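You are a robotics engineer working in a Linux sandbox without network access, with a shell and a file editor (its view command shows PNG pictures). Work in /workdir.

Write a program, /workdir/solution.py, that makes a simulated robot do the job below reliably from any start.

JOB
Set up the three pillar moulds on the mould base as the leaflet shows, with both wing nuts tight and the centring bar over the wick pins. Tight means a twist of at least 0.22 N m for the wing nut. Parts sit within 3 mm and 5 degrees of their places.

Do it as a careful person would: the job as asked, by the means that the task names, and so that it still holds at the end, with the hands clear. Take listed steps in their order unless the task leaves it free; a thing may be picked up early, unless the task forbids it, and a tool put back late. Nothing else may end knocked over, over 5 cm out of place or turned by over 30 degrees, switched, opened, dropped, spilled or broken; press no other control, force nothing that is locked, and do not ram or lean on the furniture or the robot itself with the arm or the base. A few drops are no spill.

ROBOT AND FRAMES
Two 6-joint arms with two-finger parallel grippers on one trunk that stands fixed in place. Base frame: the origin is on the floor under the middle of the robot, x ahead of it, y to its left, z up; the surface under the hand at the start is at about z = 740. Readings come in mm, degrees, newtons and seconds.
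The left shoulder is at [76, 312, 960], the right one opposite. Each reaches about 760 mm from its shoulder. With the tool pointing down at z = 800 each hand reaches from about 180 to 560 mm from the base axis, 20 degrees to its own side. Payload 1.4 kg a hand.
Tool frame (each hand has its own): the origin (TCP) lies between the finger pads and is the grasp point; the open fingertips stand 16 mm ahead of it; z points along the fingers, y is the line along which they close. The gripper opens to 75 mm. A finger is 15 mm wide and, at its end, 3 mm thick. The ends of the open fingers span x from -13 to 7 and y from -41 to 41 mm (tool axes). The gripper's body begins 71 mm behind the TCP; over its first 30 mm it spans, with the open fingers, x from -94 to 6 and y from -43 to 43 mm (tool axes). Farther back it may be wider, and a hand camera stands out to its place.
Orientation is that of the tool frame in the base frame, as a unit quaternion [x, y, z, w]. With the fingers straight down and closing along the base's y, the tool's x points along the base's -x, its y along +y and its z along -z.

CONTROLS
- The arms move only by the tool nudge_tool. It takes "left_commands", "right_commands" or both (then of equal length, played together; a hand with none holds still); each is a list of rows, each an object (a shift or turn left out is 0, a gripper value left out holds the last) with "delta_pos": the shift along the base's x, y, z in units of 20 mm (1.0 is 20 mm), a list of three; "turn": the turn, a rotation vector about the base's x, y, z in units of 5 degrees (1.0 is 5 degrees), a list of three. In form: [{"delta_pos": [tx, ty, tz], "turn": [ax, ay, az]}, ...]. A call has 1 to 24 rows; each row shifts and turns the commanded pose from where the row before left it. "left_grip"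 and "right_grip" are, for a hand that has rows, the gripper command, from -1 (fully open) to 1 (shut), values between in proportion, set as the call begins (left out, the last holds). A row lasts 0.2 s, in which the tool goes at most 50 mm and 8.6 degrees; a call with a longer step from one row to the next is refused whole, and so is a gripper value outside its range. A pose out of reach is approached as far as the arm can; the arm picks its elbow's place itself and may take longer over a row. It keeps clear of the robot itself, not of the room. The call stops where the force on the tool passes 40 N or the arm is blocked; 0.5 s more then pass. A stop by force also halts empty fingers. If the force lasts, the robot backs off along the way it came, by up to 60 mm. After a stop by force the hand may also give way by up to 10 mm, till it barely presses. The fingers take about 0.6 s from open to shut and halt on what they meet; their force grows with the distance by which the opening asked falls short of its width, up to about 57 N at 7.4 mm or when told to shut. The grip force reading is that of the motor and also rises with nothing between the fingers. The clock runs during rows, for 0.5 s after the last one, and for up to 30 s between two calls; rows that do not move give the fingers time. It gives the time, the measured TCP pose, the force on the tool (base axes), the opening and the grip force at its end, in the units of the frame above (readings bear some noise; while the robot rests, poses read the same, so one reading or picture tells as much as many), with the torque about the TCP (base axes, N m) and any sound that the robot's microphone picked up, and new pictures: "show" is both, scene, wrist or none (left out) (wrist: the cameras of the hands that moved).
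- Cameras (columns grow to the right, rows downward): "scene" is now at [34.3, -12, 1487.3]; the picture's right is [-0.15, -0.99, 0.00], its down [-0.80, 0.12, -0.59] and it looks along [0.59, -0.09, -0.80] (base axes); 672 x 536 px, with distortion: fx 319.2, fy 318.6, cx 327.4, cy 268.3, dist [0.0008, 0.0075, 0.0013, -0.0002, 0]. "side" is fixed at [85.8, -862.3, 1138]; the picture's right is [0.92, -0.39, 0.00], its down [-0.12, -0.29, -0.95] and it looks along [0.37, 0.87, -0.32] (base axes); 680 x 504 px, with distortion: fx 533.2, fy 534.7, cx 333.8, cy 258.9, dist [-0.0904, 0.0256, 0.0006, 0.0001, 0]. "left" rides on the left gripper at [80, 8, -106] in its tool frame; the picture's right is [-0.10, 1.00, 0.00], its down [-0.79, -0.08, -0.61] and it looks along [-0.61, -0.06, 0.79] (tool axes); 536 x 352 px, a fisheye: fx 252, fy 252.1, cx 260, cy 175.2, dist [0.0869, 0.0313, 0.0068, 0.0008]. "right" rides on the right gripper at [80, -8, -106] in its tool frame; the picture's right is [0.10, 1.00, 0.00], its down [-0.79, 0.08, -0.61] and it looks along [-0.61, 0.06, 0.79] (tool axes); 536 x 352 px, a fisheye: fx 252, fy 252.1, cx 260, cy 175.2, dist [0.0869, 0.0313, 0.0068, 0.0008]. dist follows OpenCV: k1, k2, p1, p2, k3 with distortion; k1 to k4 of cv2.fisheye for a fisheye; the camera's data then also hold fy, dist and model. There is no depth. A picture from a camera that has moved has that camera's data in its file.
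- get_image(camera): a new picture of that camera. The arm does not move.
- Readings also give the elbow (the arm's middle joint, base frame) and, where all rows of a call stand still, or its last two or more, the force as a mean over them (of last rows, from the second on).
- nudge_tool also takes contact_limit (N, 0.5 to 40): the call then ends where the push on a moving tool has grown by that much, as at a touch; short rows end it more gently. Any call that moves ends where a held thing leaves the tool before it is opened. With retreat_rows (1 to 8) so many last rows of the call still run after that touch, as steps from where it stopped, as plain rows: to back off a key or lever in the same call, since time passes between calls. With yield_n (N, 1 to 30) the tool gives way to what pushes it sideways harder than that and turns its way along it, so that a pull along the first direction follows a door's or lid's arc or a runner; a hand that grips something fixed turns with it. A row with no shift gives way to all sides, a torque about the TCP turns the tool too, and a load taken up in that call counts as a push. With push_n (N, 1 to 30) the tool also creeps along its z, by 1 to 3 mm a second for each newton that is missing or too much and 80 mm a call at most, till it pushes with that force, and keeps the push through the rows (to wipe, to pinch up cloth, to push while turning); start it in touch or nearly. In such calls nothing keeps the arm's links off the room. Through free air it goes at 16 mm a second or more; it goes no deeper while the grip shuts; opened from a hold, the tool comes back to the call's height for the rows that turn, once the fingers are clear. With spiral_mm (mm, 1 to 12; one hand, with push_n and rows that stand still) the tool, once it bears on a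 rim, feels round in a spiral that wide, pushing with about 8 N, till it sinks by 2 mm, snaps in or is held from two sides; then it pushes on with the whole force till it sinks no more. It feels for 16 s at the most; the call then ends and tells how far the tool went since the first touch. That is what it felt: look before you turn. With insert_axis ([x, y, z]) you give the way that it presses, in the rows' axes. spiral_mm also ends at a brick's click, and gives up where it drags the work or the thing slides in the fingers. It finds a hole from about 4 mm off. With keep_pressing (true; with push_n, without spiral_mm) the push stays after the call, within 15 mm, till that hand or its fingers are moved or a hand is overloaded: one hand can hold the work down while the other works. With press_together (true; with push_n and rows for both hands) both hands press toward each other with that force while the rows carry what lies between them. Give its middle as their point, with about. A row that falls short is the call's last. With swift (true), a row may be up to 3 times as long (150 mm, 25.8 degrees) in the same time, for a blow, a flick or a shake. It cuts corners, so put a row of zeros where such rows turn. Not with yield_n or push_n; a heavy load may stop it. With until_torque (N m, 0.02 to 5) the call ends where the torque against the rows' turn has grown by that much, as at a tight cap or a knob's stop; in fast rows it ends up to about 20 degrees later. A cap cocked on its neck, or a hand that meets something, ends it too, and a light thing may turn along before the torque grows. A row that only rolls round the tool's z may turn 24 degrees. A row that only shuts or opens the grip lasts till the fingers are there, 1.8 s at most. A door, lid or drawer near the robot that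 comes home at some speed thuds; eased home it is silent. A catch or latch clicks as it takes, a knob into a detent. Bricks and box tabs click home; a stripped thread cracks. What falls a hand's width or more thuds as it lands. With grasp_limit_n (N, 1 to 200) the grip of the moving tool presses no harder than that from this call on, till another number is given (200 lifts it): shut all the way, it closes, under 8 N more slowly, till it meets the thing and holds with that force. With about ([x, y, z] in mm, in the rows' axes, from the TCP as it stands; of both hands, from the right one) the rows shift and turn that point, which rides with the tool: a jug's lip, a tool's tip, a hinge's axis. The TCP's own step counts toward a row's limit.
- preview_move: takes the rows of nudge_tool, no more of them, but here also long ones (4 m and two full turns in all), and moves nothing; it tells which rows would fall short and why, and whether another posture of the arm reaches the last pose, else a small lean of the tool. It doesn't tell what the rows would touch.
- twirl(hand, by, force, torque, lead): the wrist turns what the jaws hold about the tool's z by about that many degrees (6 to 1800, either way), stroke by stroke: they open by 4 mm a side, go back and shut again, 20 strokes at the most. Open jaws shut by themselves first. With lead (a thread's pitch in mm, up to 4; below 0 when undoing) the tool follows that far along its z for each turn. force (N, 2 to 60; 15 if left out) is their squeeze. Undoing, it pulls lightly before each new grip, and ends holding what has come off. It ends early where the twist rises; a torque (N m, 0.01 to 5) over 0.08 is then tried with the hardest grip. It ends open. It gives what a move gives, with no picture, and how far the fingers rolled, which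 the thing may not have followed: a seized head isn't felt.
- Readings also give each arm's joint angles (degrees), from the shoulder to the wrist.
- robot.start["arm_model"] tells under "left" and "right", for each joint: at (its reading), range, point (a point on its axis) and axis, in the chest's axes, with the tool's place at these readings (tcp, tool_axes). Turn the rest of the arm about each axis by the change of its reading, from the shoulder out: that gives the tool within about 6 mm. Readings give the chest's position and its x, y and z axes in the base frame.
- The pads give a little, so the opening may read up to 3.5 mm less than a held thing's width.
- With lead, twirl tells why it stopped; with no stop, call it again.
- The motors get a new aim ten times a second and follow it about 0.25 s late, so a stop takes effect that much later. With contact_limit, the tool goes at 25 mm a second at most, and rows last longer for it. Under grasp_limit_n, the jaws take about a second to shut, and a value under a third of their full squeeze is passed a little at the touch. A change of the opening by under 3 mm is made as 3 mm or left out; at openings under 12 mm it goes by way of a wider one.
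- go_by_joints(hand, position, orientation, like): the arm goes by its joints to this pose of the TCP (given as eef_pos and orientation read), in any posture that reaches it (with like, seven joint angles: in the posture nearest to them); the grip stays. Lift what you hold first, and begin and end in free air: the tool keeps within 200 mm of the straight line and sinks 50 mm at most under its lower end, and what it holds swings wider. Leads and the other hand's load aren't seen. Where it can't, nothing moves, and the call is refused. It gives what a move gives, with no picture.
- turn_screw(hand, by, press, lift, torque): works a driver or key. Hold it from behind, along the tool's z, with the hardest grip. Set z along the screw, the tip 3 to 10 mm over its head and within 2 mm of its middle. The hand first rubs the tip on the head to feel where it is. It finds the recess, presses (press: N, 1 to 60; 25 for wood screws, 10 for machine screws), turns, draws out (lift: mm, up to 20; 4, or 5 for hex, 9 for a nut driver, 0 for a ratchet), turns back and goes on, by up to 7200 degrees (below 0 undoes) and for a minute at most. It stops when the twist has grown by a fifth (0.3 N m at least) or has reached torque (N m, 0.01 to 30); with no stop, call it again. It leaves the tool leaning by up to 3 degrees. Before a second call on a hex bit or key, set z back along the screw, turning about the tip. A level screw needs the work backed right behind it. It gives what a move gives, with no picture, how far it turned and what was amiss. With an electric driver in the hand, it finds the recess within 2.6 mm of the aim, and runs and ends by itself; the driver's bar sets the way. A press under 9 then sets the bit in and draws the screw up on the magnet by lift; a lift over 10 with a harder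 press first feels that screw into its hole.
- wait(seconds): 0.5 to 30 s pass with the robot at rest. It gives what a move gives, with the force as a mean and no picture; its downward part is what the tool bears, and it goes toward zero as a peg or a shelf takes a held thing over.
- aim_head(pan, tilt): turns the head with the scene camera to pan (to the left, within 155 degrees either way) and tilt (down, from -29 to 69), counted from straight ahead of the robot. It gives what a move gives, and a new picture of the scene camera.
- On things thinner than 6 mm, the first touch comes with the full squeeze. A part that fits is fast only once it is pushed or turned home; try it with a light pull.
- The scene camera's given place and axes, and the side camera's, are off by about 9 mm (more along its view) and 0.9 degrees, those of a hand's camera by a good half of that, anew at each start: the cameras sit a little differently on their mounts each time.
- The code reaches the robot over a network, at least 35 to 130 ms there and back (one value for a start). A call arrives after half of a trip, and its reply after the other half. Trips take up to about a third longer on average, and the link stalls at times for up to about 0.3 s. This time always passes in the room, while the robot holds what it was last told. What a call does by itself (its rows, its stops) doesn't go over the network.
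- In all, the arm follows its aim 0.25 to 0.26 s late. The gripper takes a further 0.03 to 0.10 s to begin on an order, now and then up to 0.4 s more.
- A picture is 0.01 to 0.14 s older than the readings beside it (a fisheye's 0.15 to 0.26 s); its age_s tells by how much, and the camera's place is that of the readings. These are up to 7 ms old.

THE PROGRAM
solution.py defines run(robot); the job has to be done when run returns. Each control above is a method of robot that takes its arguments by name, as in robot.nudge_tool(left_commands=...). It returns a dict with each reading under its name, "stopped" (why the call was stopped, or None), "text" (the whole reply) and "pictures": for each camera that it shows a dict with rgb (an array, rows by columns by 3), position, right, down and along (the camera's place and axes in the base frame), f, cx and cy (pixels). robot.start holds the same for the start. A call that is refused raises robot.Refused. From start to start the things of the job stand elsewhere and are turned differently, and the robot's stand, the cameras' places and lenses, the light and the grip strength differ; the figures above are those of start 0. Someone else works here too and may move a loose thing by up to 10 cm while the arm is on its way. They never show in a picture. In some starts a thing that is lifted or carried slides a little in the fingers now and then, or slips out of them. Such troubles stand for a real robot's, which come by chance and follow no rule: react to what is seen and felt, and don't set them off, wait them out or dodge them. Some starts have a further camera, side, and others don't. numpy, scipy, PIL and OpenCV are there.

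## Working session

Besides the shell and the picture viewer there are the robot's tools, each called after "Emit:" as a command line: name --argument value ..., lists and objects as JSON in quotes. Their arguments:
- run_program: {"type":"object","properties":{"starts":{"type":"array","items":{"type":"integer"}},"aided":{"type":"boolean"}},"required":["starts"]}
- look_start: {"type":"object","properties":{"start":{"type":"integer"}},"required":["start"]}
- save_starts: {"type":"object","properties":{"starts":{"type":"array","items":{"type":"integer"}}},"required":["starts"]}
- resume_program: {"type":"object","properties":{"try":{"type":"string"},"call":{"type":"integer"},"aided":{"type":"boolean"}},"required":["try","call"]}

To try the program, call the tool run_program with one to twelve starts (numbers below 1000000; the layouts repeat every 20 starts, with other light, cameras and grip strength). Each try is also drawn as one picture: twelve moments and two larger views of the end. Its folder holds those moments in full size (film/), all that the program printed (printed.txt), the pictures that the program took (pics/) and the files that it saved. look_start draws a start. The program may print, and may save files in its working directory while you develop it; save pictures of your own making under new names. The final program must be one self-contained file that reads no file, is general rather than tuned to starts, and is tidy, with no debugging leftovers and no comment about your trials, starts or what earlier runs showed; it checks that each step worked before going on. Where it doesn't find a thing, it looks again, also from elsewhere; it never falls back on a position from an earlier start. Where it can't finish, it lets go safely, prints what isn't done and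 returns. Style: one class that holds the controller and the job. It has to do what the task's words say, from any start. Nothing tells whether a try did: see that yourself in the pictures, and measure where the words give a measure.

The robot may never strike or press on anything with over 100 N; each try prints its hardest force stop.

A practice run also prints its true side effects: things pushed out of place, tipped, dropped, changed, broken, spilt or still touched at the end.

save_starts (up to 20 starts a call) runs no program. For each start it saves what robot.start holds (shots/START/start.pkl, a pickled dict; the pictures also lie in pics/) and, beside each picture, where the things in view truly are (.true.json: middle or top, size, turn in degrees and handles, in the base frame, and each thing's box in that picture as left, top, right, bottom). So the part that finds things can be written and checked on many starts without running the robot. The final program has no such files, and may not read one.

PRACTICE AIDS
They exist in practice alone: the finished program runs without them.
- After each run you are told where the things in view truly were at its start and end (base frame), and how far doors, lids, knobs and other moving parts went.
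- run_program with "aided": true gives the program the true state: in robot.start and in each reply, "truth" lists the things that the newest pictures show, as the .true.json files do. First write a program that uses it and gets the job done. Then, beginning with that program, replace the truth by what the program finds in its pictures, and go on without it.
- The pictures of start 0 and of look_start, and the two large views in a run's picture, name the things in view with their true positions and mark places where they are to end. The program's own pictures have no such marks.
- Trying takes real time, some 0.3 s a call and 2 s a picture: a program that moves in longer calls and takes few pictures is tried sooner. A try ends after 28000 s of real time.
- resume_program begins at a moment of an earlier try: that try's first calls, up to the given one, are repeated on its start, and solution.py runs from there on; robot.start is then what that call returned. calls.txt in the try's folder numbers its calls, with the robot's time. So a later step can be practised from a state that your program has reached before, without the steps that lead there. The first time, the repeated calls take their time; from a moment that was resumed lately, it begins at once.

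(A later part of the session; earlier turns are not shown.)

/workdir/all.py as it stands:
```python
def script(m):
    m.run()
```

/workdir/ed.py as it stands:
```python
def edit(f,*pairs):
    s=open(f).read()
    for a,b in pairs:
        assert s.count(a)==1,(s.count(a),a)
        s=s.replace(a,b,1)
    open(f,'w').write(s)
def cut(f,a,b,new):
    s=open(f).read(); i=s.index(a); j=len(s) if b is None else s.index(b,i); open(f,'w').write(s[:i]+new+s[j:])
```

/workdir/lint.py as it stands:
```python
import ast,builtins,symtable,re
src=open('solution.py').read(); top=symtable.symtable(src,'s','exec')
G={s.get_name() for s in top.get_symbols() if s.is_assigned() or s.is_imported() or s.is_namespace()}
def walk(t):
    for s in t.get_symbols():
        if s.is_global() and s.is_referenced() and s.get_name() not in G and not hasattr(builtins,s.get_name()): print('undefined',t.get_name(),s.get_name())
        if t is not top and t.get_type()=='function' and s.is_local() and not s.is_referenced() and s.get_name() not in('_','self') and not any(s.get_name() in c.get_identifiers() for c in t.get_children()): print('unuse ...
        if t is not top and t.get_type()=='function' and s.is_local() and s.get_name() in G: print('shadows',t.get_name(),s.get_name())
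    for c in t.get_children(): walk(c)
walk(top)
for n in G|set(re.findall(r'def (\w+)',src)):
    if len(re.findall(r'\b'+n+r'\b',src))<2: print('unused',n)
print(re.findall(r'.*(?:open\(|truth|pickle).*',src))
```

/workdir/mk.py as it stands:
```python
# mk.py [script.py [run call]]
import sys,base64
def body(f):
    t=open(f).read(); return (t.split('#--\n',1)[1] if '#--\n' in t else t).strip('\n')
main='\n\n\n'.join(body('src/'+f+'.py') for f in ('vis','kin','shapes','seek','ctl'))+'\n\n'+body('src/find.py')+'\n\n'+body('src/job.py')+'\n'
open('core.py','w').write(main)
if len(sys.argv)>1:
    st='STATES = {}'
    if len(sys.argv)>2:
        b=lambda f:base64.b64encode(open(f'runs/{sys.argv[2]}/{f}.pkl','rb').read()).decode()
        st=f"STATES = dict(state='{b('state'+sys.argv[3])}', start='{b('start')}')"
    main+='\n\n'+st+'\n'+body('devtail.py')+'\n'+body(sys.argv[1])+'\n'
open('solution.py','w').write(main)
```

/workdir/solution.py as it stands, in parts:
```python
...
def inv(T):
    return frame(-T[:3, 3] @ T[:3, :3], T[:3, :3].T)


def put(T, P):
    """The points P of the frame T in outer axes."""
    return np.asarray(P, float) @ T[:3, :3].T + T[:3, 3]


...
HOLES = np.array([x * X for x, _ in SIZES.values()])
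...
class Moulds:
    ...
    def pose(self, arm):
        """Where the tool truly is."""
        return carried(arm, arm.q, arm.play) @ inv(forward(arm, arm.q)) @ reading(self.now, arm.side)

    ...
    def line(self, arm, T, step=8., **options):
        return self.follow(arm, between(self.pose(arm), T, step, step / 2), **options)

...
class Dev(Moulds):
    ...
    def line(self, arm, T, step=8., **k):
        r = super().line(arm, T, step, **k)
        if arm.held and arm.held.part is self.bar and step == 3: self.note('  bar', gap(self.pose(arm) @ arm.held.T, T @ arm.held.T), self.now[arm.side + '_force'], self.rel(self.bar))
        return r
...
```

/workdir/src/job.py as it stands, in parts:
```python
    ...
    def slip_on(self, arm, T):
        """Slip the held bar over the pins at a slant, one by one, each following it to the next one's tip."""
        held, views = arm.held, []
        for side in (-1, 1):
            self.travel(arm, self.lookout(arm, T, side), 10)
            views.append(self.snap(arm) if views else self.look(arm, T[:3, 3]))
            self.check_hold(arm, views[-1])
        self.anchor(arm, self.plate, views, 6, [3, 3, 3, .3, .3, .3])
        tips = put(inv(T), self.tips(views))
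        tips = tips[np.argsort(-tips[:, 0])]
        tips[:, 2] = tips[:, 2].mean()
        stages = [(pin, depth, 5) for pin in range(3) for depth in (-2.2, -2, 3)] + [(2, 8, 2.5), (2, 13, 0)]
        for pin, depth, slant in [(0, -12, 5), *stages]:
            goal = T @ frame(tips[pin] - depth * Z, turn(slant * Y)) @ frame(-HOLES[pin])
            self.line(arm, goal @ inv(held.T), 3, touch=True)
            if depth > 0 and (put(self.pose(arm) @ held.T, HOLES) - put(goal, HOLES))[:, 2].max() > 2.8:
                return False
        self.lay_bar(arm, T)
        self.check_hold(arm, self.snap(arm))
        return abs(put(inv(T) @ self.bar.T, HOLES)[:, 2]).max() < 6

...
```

View /workdir/v/a.png

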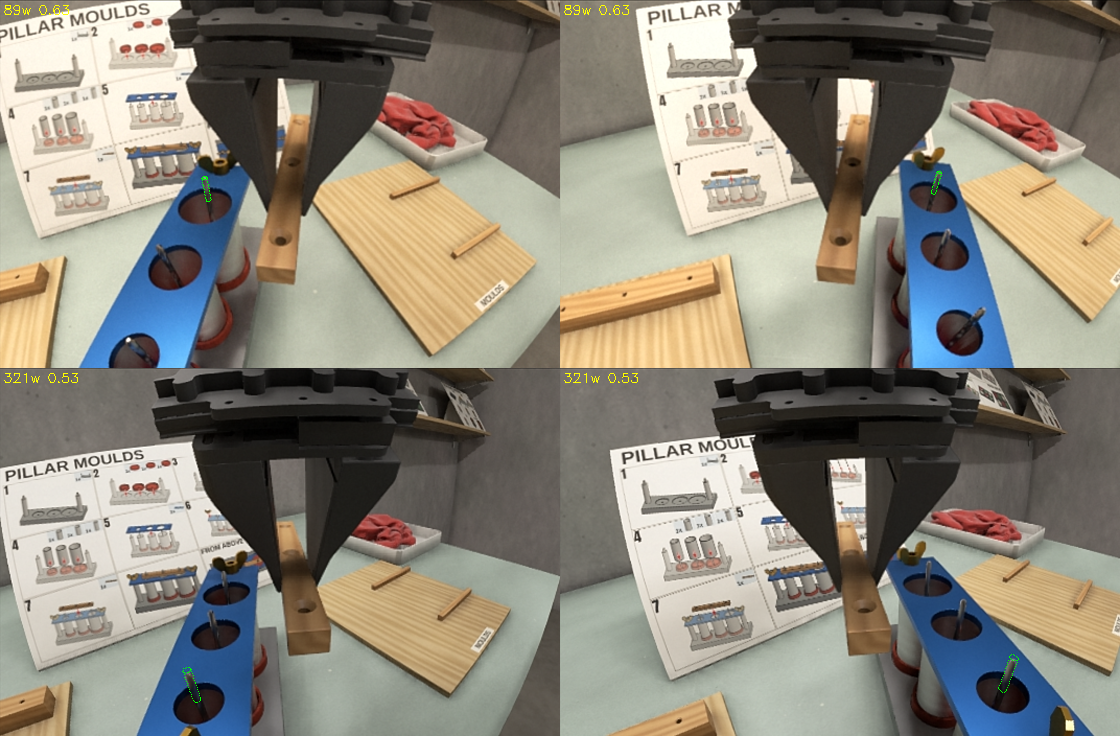

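```bash
cd /workdir; awk '/^>> TIPS/{f=1} f&&/^>> (TIPS|  bar|SLIP|HOLD)/{print} /^>> SLIP/{f=0}' runs/049_start214/log.txt | cut -c1-150
```

```text
>> TIPS [ 6.  -1.3 -1.8] [-1.8  4.2 -0.3] [ 2.6 -4.8 -1.2] true mid [([62.8, -0.7], 3), ([-1.0, 1.7], 2), ([-58.5, -2.6], 3)]
>>   bar [ 1.2  2.3 -0.7 -0.5 -0.4 -0.4] [1.0, 0.7, -0.1] (array([  5.3,   0.8, 154. ]), 179.0, 4)
>>   bar [-0.5 -0.5  0.3  0.1  0.   0.2] [1.3, 0.7, 0.2] (array([  5.1,  -2.8, 146. ]), 180.0, 5)
>>   bar [ 0.2 -0.1 -0.4 -0.   0.1 -0.1] [-1.8, -0.3, -0.6] (array([  5.5,  -1.5, 145. ]), 179.0, 5)
>>   bar [ 2.4  0.8 -0.8  0.  -0.1 -0.1] [-0.3, 0.3, 0.7] (array([  6.7,   0.4, 139. ]), 180.0, 5)
>>   bar [-1.1 -1.2 -2.2 -0.2  0.3 -0.1] [0.5, 0.7, -0.2] (array([ -3.2,   1.6, 138. ]), 179.0, 5)
>>   bar [-0.5 -0.7  0.1 -0.4  0.1 -0.1] [0.5, -0.1, -1.8] (array([ -2.9,   3. , 140. ]), 179.0, 5)
>>   bar [ 1.4  1.1  2.8  0.1 -0.5  0. ] [0.5, -0.8, -0.7] (array([ -1.6,   4.8, 138. ]), 179.0, 5)
>> SLIP False [ 2.   5.6 21.9  2.6  3.9  0. ] [0.5, -0.8, -0.7]
>> TIPS [ 0.7  2.4 -2.3] [-1.7  3.9 -0.1] [ 2.4 -5.1 -1.1] true mid [([60.0, 0.0], 1), ([-1.0, 1.7], 2), ([-58.5, -2.6], 3)]
>>   bar [ 1.4  0.   1.  -0.3 -0.2  0.1] [1.3, 0.1, 0.4] (array([  0.7,   2.7, 156. ]), 180.0, 5)
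>>   bar [-2.1  0.5  0.6  0.3  0.2  0.1] [-0.5, 1.2, 0.6] (array([ -1.9,   1.2, 146. ]), 180.0, 5)
>>   bar [ 0.2 -0.4 -0.8 -0.2  0.1  0.1] [-1.0, -0.5, -1.0] (array([  0.4,   1.4, 144. ]), 180.0, 5)
>>   bar [ 2.1  1.1  2.4  0.3 -0.2 -0. ] [-0.2, 0.6, 0.1] (array([  1.1,   4.1, 142. ]), 179.0, 5)
>>   bar [-0.2 -2.6 -2.1 -0.2  0.1 -0.1] [0.5, -0.2, -0.3] (array([ -0.5,   0.9, 138. ]), 179.0, 5)
>>   bar [-1.8 -0.5 -0.8 -0.3  0.3 -0.1] [-0.5, -1.1, -1.0] (array([ -3.7,   2.5, 139. ]), 179.0, 5)
>>   bar [-0.7  0.2  2.2 -0.1  0.   0.1] [-1.0, -0.1, 0.1] (array([ -2.9,   3. , 137. ]), 180.0, 5)
>>   bar [ 0.   1.4 -0.5  0.1 -0.2 -0. ] [0.8, 0.7, 0.1] (array([  0.3,  -4.5, 134. ]), 180.0, 5)
>>   bar [ 0.6  0.2  0.8  0.  -0.3 -0. ] [1.3, 1.0, -0.3] (array([  1.6,  -4.8, 135. ]), 180.0, 5)
>>   bar [ 0.  -1.1  1.1  0.2 -0.2 -0. ] [0.1, -0.1, -0.8] (array([  1.8,  -7.1, 131. ]), 180.0, 5)
>>   bar [-0.6 -1.1 -1.4 -0.1  0.4 -0.1] [1.2, 0.9, 0.6] (array([  1.8,  -7.1, 126. ]), 179.0, 3)
>>   bar [ 0.8  0.   0.8  0.1 -0.1  0.1] [1.8, 0.6, 0.3] (array([  2.1,  -5.7, 126. ]), 180.0, 0)
>>   bar [-0.5  0.1  0.6  0.2 -0.  -0.1] [0.1, 1.6, 1.3] (array([ -1.7,  -1. , 115. ]), 179.0, 0)
>>   bar [-0.4  0.   3.4  0.1 -0.1  0. ] [0.4, 0.7, 4.2] (array([ -1.7,  -1. , 115. ]), 179.0, 0)
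>>   bar [-0.4  0.1  3.3  0.1 -0.1  0. ] [1.2, 1.8, 6.3] (array([ -1.7,  -1. , 115. ]), 179.0, 0)
>> HOLD [-0.2 -0.1 -0.2  0.1 -0.2 -0.1] ([399.0, -113.0, 855.0], -30, 0) ([393.0, -113.0, 855.0], 150.0, 0)
>> SLIP True [-0.9  0.4  0.1 -0.   0.2  0.2] [0.9, 0.1, 0.2]
>> TIPS [-3.3  0.7  0.3] [-3.1 -0.6 -2. ] [ 1.  -0.5 -2.3] true mid [([59.2, -0.5], 1), ([-0.9, -0.5], 1), ([-60.0, -0.0], 0)]
>>   bar [-0.3  1.8 -0.3 -0.1 -0.2 -0.3] [0.6, -0.7, 0.4] (array([ -6.8,   1.8, 155. ]), 179.0, 5)
>>   bar [-1.1  1.1  5.3 -0.1 -0.1  0.1] [-0.2, 1.4, -0.5] (array([ -6.3,   1. , 151. ]), 180.0, 5)
>>   bar [ 0.9 -1.6  0.4 -0.3 -0.2  0. ] [-0.8, -0.1, 0.0] (array([ -3.6,   0.2, 146. ]), 180.0, 5)
>>   bar [ 1.1 -0.3 -0.9 -0.1 -0.2 -0.2] [0.1, -0.2, 0.6] (array([ -4.1,   1.1, 140. ]), 179.0, 5)
>>   bar [ 0.6  0.7 -1.8  0.3  0.1 -0.3] [-1.8, 1.7, -1.1] (array([ -5. ,   0.6, 139. ]), 179.0, 5)
>>   bar [-0.2 -1.3 -1.1 -0.1  0.   0. ] [1.1, -1.3, -0.7] (array([ -4.8,  -1.6, 139. ]), 180.0, 5)
>>   bar [-0.8 -0.9 -0.2 -0.2 -0.1 -0. ] [1.4, -2.4, 0.3] (array([ -5.3,  -0.8, 135. ]), 180.0, 5)
>>   bar [-0.9  0.7  2.4 -0.1 -0.3 -0.2] [-0.8, 2.1, 0.5] (array([ -3.1,  -0.6, 138. ]), 179.0, 5)
>>   bar [-1.   0.5 -0.4  0.1 -0.1 -0.4] [-1.3, 1.9, -1.1] (array([ -3.1,  -0.6, 135. ]), 179.0, 5)
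>>   bar [-0.2  0.  -1.   0.3  0.2  0. ] [0.7, -1.2, 1.1] (array([ -1.7,  -1. , 129. ]), 179.0, 5)
>>   bar [ 1.9  2.3 -2.   0.  -0.   0.4] [-1.3, 1.5, -0.9] (array([ -1.5,   2.6, 126. ]), 180.0, 3)
>>   bar [ 0.7 -1.1  4.  -0.5 -0.2 -0.1] [0.5, -1.3, -0.1] (array([ -0.4,  -1.4, 129. ]), 179.0, 2)
>> SLIP False [ 1.3 -2.  12.9 -0.5 -0.2 -0.1] [0.5, -1.3, -0.1]
>> TIPS [-1.4  0.2 -0. ] [-3.8 -0.6  0.3] [0.3 0.4 1.2] true mid [([60.5, -0.8], 0), ([-1.7, -1.0], 2), ([-60.0, -0.0], 0)]
>>   bar [-0.9  1.1  1.7 -0.2 -0.3  0.3] [-1.5, 1.3, -0.7] (array([ -4.5,  -0.3, 159. ]), 180.0, 5)
>>   bar [-1.4 -0.6 -0.2 -0.1 -0.1  0.2] [2.2, -3.1, 0.6] (array([ -4. ,  -1.1, 147. ]), 180.0, 5)
>>   bar [-1.5 -1.  -1.2  0.1 -0.   0.2] [-1.6, 2.0, -0.1] (array([ -3.5,  -2. , 146. ]), 180.0, 5)
>>   bar [ 0.7 -1.8  2.7 -0.2 -0.2 -0.3] [-0.7, -0.6, 0.0] (array([ -2.1,  -2.4, 145. ]), 179.0, 5)
>> SLIP False [-0.2 -1.1 28.6  2.3  4.1 -0.3] [-0.7, -0.6, 0.0]
>> TIPS [ 0.   0.2 -1.6] [-2.6 -0.9 -0.2] [0.3 0.4 0.7] true mid [([60.5, -0.8], 0), ([-1.7, -1.0], 2), ([-60.0, -0.0], 0)]
>>   bar [ 0.1  3.4 -0.7  0.  -0.4  0.1] [-0.6, 2.0, -0.7] (array([ -2.5,   4.3, 155. ]), 180.0, 5)
>>   bar [ 0.2 -2.3  0.9 -0.   0.1 -0.2] [-4.4, 6.0, -2.1] (array([  0.5,  -0.9, 147. ]), 179.0, 5)
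>>   bar [-0.4 -0.8 -2.6 -0.1 -0.  -0. ] [0.1, -0.6, 0.7] (array([ -0.9,  -0.5, 143. ]), 180.0, 5)
>>   bar [ 0.1 -0.9  0.7 -0.2 -0.1  0.1] [-0.4, 0.8, 0.0] (array([ -0.9,  -0.5, 141. ]), 180.0, 5)
>>   bar [ 2.5 -0.   1.2 -0.5 -0.3  0.2] [1.1, -1.7, -0.7] (array([ -1.9,   1.2, 142. ]), 180.0, 5)
>>   bar [ 0.3  1.2  1.3 -0.1 -0.2  0.1] [-0.6, 1.9, -1.2] (array([ -4.1,   1.1, 142. ]), 180.0, 5)
>>   bar [-0.  -0.5  1.8  0.1 -0.1 -0.1] [-0.7, 1.0, 1.6] (array([ -3.1,  -0.6, 137. ]), 179.0, 5)
>>   bar [-1.1 -1.5  0.8 -0.4 -0.1 -0.2] [-1.4, -0.2, -0.2] (array([ -1.2,  -1.9, 136. ]), 179.0, 5)
>>   bar [ 0.6  0.  -1.8  0.  -0.1 -0.2] [-0.8, 0.3, -0.9] (array([ -1.4,   0.4, 133. ]), 179.0, 5)
>>   bar [ 1.4 -0.3  1.6  0.1 -0.3  0. ] [-0.7, 1.1, 0.2] (array([  0.4,   1.4, 132. ]), 180.0, 5)
>>   bar [ 0.9  1.3 -3.5  0.2 -0.1  0. ] [1.7, -2.4, 0.3] (array([ -1. ,   1.7, 124. ]), 180.0, 3)
>>   bar [ 0.1  0.   2.4 -0.5  0.1  0.1] [1.0, -0.9, -0.8] (array([ -1. ,   1.7, 128. ]), 180.0, 1)
>>   bar [ 0.4 -0.3  0.4  0.   0.2  0.2] [-1.0, 1.2, 0.7] (array([ -1.4,   0.4, 115. ]), 180.0, 1)
>>   bar [ 1.3 -0.1  3.6 -0.1 -0.   0.1] [0.9, -0.4, 3.0] (array([ -0.9,  -0.5, 116. ]), 179.0, 1)
>>   bar [ 0.8 -0.6  3.5 -0.3 -0.2 -0.1] [1.6, -0.9, 4.1] (array([ -0.9,  -0.5, 116. ]), 179.0, 1)
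>> HOLD [ 1.2 -0.1 -0.9  0.   0.3  0.3] ([400.0, -114.0, 854.0], -30, 0) ([394.0, -113.0, 855.0], 149.0, 1)
>> SLIP True [ 0.3 -0.7 -0.2  0.3 -0.4 -0.2] [-0.6, 0.5, -0.4]
```

```bash
cd /workdir; for f in runs/04[568]_*/log.txt; do grep -E "^>> (  bar|SLIP|TIPS)" $f | awk -v f=$f '/TIPS/{n=0} /  bar/{n++; p2=p1; p1=$0} /SLIP False/{print substr(f,6,12), n, p1}' | cut -c1-150; done; echo; for f in runs/04[5689]_*/log.txt; do grep -E "^>> (  bar|SLIP|TIPS)" $f | awk -v f=$f '/TIPS/{n=0; s=""} /  bar/{n++; if(n==4||n==7||n==10||n==11||n==12){x=$0; gsub(/[\[\],]/," ",x); split(x,a," "); s=s sprintf("  %4.1f/%4.1f",a[5],a[11])}} /SLIP/{print substr(f,6,12), $3, s}'; done
```

```text
045_start18/ 7 >>   bar [ 2.5  2.2  3.5  0.3 -0.5  0.1] [1.1, 1.0, -0.1] (array([ -2.5,  -2.6, 139. ]), 1.0, 5)
045_start4/l 7 >>   bar [ 7.9  4.3  5.3  1.  -1.9  0.1] [1.1, 0.4, 3.0] (array([ 14.4,  -1.3, 140. ]), 0.0, 3)
045_start4/l 7 >>   bar [ 0.6  0.5  2.4  0.1 -0.5 -0.1] [0.0, 0.3, -0.6] (array([  3.4,   1.1, 138. ]), 0.0, 5)
045_start4/l 10 >>   bar [ 1.2  0.7  3.9  0.1 -0.4  0.1] [-0.4, 0.1, 0.1] (array([  0.,   0., 135.]), 0.0, 5)
046_start103 10 >>   bar [ 1.8 -0.1  2.9  0.1 -0.4 -0.1] [0.7, 1.8, 0.8] (array([  0.,   0., 133.]), -180.0, 5)
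046_start110 7 >>   bar [ 2.4  2.6  5.6  0.8 -0.6  0. ] [-2.1, 0.1, 3.1] (array([  0.6,  10.4, 142. ]), 0.0, 4)
046_start110 7 >>   bar [ 1.9  4.5  4.4  1.4 -0.6  0.1] [0.8, 0.9, 3.1] (array([ -1.6,  10.2, 141. ]), 0.0, 4)
046_start110 7 >>   bar [ 2.9  0.6  5.   0.5 -0.7  0. ] [1.6, 1.2, 3.1] (array([  3.4,   9.4, 142. ]), 0.0, 5)
046_start112 7 >>   bar [ 0.9  0.1  3.1  0.2 -0.1 -0.1] [0.6, 0.0, 1.1] (array([ -4.1,   4.2, 138. ]), -180.0, 5)
046_start112 10 >>   bar [ 1.5  0.3  2.7  0.1 -0.3 -0.1] [0.7, 0.1, 0.5] (array([  0.3,   1. , 134. ]), -180.0, 5)
048_start214 7 >>   bar [-3.8  1.4  2.7  0.5  0.7  0.2] [-0.6, 2.9, 3.1] (array([ -7.3,   2.7, 138. ]), 180.0, 7)

045_start1/l True   -2.0/ 0.3   0.7/ 0.4   0.6/-2.1  -0.3/ 0.4  -1.0/-0.3
045_start14/ True    0.6/ 0.1   1.5/ 0.3   1.5/ 0.3  -0.5/-0.2   0.9/-0.9
045_start18/ False   -1.5/-0.4   3.5/-0.1
045_start18/ True   -3.1/ 0.0  -1.1/-0.1   2.1/-0.2  -4.4/-0.3  -2.9/-0.3
045_start4/l False    0.7/ 0.2   5.3/ 3.0
045_start4/l False   -0.7/ 0.4   2.4/-0.6
045_start4/l False    1.0/-0.3   0.1/-0.1   3.9/ 0.1
045_start4/l True   -0.3/-0.1  -1.2/ 0.7   0.4/ 0.7   0.2/-0.6   1.6/-1.2
045_start8/l True   -0.1/ 1.5   0.8/ 0.9  -0.6/ 0.5  -0.4/ 1.6   0.6/ 0.2
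046_start103 False   -2.3/-0.8   2.2/ 1.0   2.9/ 0.8
046_start103 True   -4.1/ 0.0  -0.2/ 0.0   2.0/ 0.6  -4.2/ 0.0   1.0/ 0.1
046_start105 True   -0.2/ 0.7   1.3/ 0.2  -0.0/ 0.3  -3.2/ 0.2   0.1/-0.5
046_start107 True   -0.1/ 0.0   1.4/-0.1   0.3/-0.4   0.1/ 0.6   0.5/ 0.0
046_start110 False   -2.5/-1.7   5.6/ 3.1
046_start110 False    0.6/ 1.4   4.4/ 3.1
046_start110 False   -0.7/-0.5   5.0/ 3.1
046_start110 True   -2.5/-0.7   1.1/ 1.1   1.4/ 1.1  -1.5/ 0.7  -1.2/-0.1
046_start111 True    0.5/ 0.3   0.9/ 0.0   2.7/ 0.5  -4.6/-0.3   0.3/-0.3
046_start112 False    1.2/ 0.3   3.1/ 1.1
046_start112 False   -0.9/-0.4   2.1/ 1.9   2.7/ 0.5
046_start112 True   -1.9/ 0.6   1.4/ 0.2  -0.7/ 0.3  -0.7/-0.1   0.4/-0.5
046_start13/ True   -0.9/ 1.0   0.7/ 1.0   1.4/ 0.6  -0.6/ 0.3  -0.4/ 0.0
046_start16/ True    0.5/ 1.3   0.3/ 0.5   1.1/ 1.4  -2.0/-0.8  -0.0/-0.1
046_start17/ True   -0.4/-0.5   2.1/ 0.7  -2.6/-1.3  -4.1/ 0.5  -0.7/-0.2
046_start2/l True   -0.4/-0.8   1.0/ 0.0  -0.2/ 0.3  -5.4/ 0.2   0.2/-0.1
046_start6/l True   -1.7/ 0.4  -4.0/ 0.2  -2.0/-0.2  -1.0/ 1.1  -0.7/ 0.4
048_start214 False    1.1/ 0.8   2.7/ 3.1
048_start214 True   -2.8/ 0.2   1.9/ 0.0   1.4/ 0.6  -1.0/-0.3   0.8/ 0.2
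048_start214 True   -0.1/ 0.6  -1.0/ 0.9   1.2/-0.8  -2.1/ 0.1  -0.7/-0.2
048_start218 True   -0.2/-0.3   0.8/-0.3   1.5/-0.7   0.7/ 0.1  -1.6/ 1.0
049_start214 False   -0.8/ 0.7   2.8/-0.7
049_start214 True    2.4/ 0.1   2.2/ 0.1   1.1/-0.8  -1.4/ 0.6   0.8/ 0.3
049_start214 False   -0.9/ 0.6  -0.2/ 0.3  -1.0/ 1.1  -2.0/-0.9   4.0/-0.1
049_start214 False    2.7/ 0.0
049_start214 True    0.7/ 0.0   1.8/ 1.6   1.6/ 0.2  -3.5/ 0.3   2.4/-0.8
```

```bash
cd /workdir; python - <<'E'
from ed import *
f='src/job.py'
edit(f,
("""            self.line(arm, goal @ inv(held.T), 3, touch=True)
            if depth > 0 and (put(self.pose(arm) @ held.T, HOLES) - put(goal, HOLES))[:, 2].max() > 2.8:
                return False
""","""            for again in False, True:
                self.line(arm, goal @ inv(held.T), 3, touch=True)
                if depth < 0 or (put(self.pose(arm) @ held.T, HOLES) - put(goal, HOLES))[:, 2].max() < 2.8:
                    break
                if again or self.now[arm.side + '_force'][2] > 2:
                    return False
"""))
E
python mk.py all.py; timeout 500 python dry.py 3 2>&1 | tail -5; python mk.py; python lint.py; awk 'length>120' solution.py | wc -l; wc -l solution.py; python -c "import solution"; cp solution.py sol_050.py
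```

```text
The moulds are set up.
3 26 568 947 0  sel:r5.1 sem:r2.9 ses:r3.3 pil:l11.1 pim:l14.9 pis:r12.2 tul:l6.8 tum:l15.1* tum:r2.7 tus:r2.8 plc:r4.4 nuw:r9.9* nuw:r4.1 nuw:r13.9* nuw:r9.9* nuw:r1.7 bac:r15.0
shadows spin x
unused local genexpr .0
shadows ring x
shadows rod x
unused local box ys
unused local box zs
shadows box x
unused local genexpr .0
shadows lens x
shadows ray _
unused local outline others
unused local genexpr .0
unused local fit slack
shadows fit _
unused local genexpr .0
unused local slide shape
unused local slide others
unused local slide mates
unused local slide doubled
unused local genexpr .0
shadows inverse _
unused local genexpr .0
unused local hand_balls opening
unused local hand_balls x
shadows hand_balls x
shadows distance block
shadows drum x
shadows tip_grasp x
shadows make_base x
shadows make_leaflet x
shadows make_seal x
shadows make_tube x
shadows make_plate x
shadows make_nut x
unused local make_nut wing
shadows make_bar x
shadows make_bar _
unused local genexpr .0
shadows __init__ x
shadows come_to_rest _
unused local genexpr .0
shadows settle _
unused local headroom arm
unused local headroom skip
unused local genexpr .0
unused local travel height
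unused local sampled n
unused local around thing
unused local around T
unused local around skip
unused local genexpr .0
unused local refit slack
shadows blind x
shadows outlooks x
shadows outlooks _
shadows misses x
unused local genexpr .0
unused local mark_fingers points
unused local genexpr .0
shadows tumble _
unused local genexpr .0
shadows genexpr _
unused local genexpr .0
unused local genexpr .0
unused local genexpr .0
shadows search _
unused local genexpr .0
unused local genexpr .0
shadows find_bench x
unused local genexpr .0
unused local genexpr .0
unused local survey kind
unused local genexpr .0
unused local genexpr .0
unused local genexpr .0
shadows genexpr x
unused local genexpr .0
unused local genexpr .0
unused local genexpr .0
unused local choices grasps
unused local choices costs
shadows improvise _
unused local genexpr .0
shadows rested x
unused local genexpr .0
unused local genexpr .0
unused local goals aims
unused local genexpr .0
unused local plain_spot behind
shadows push_home _
unused local genexpr .0
unused local genexpr .0
shadows genexpr _
unused local lookout T
unused local genexpr .0
shadows seat_bar _
shadows persist _
unused __init__
[]
0
1996 solution.py
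```

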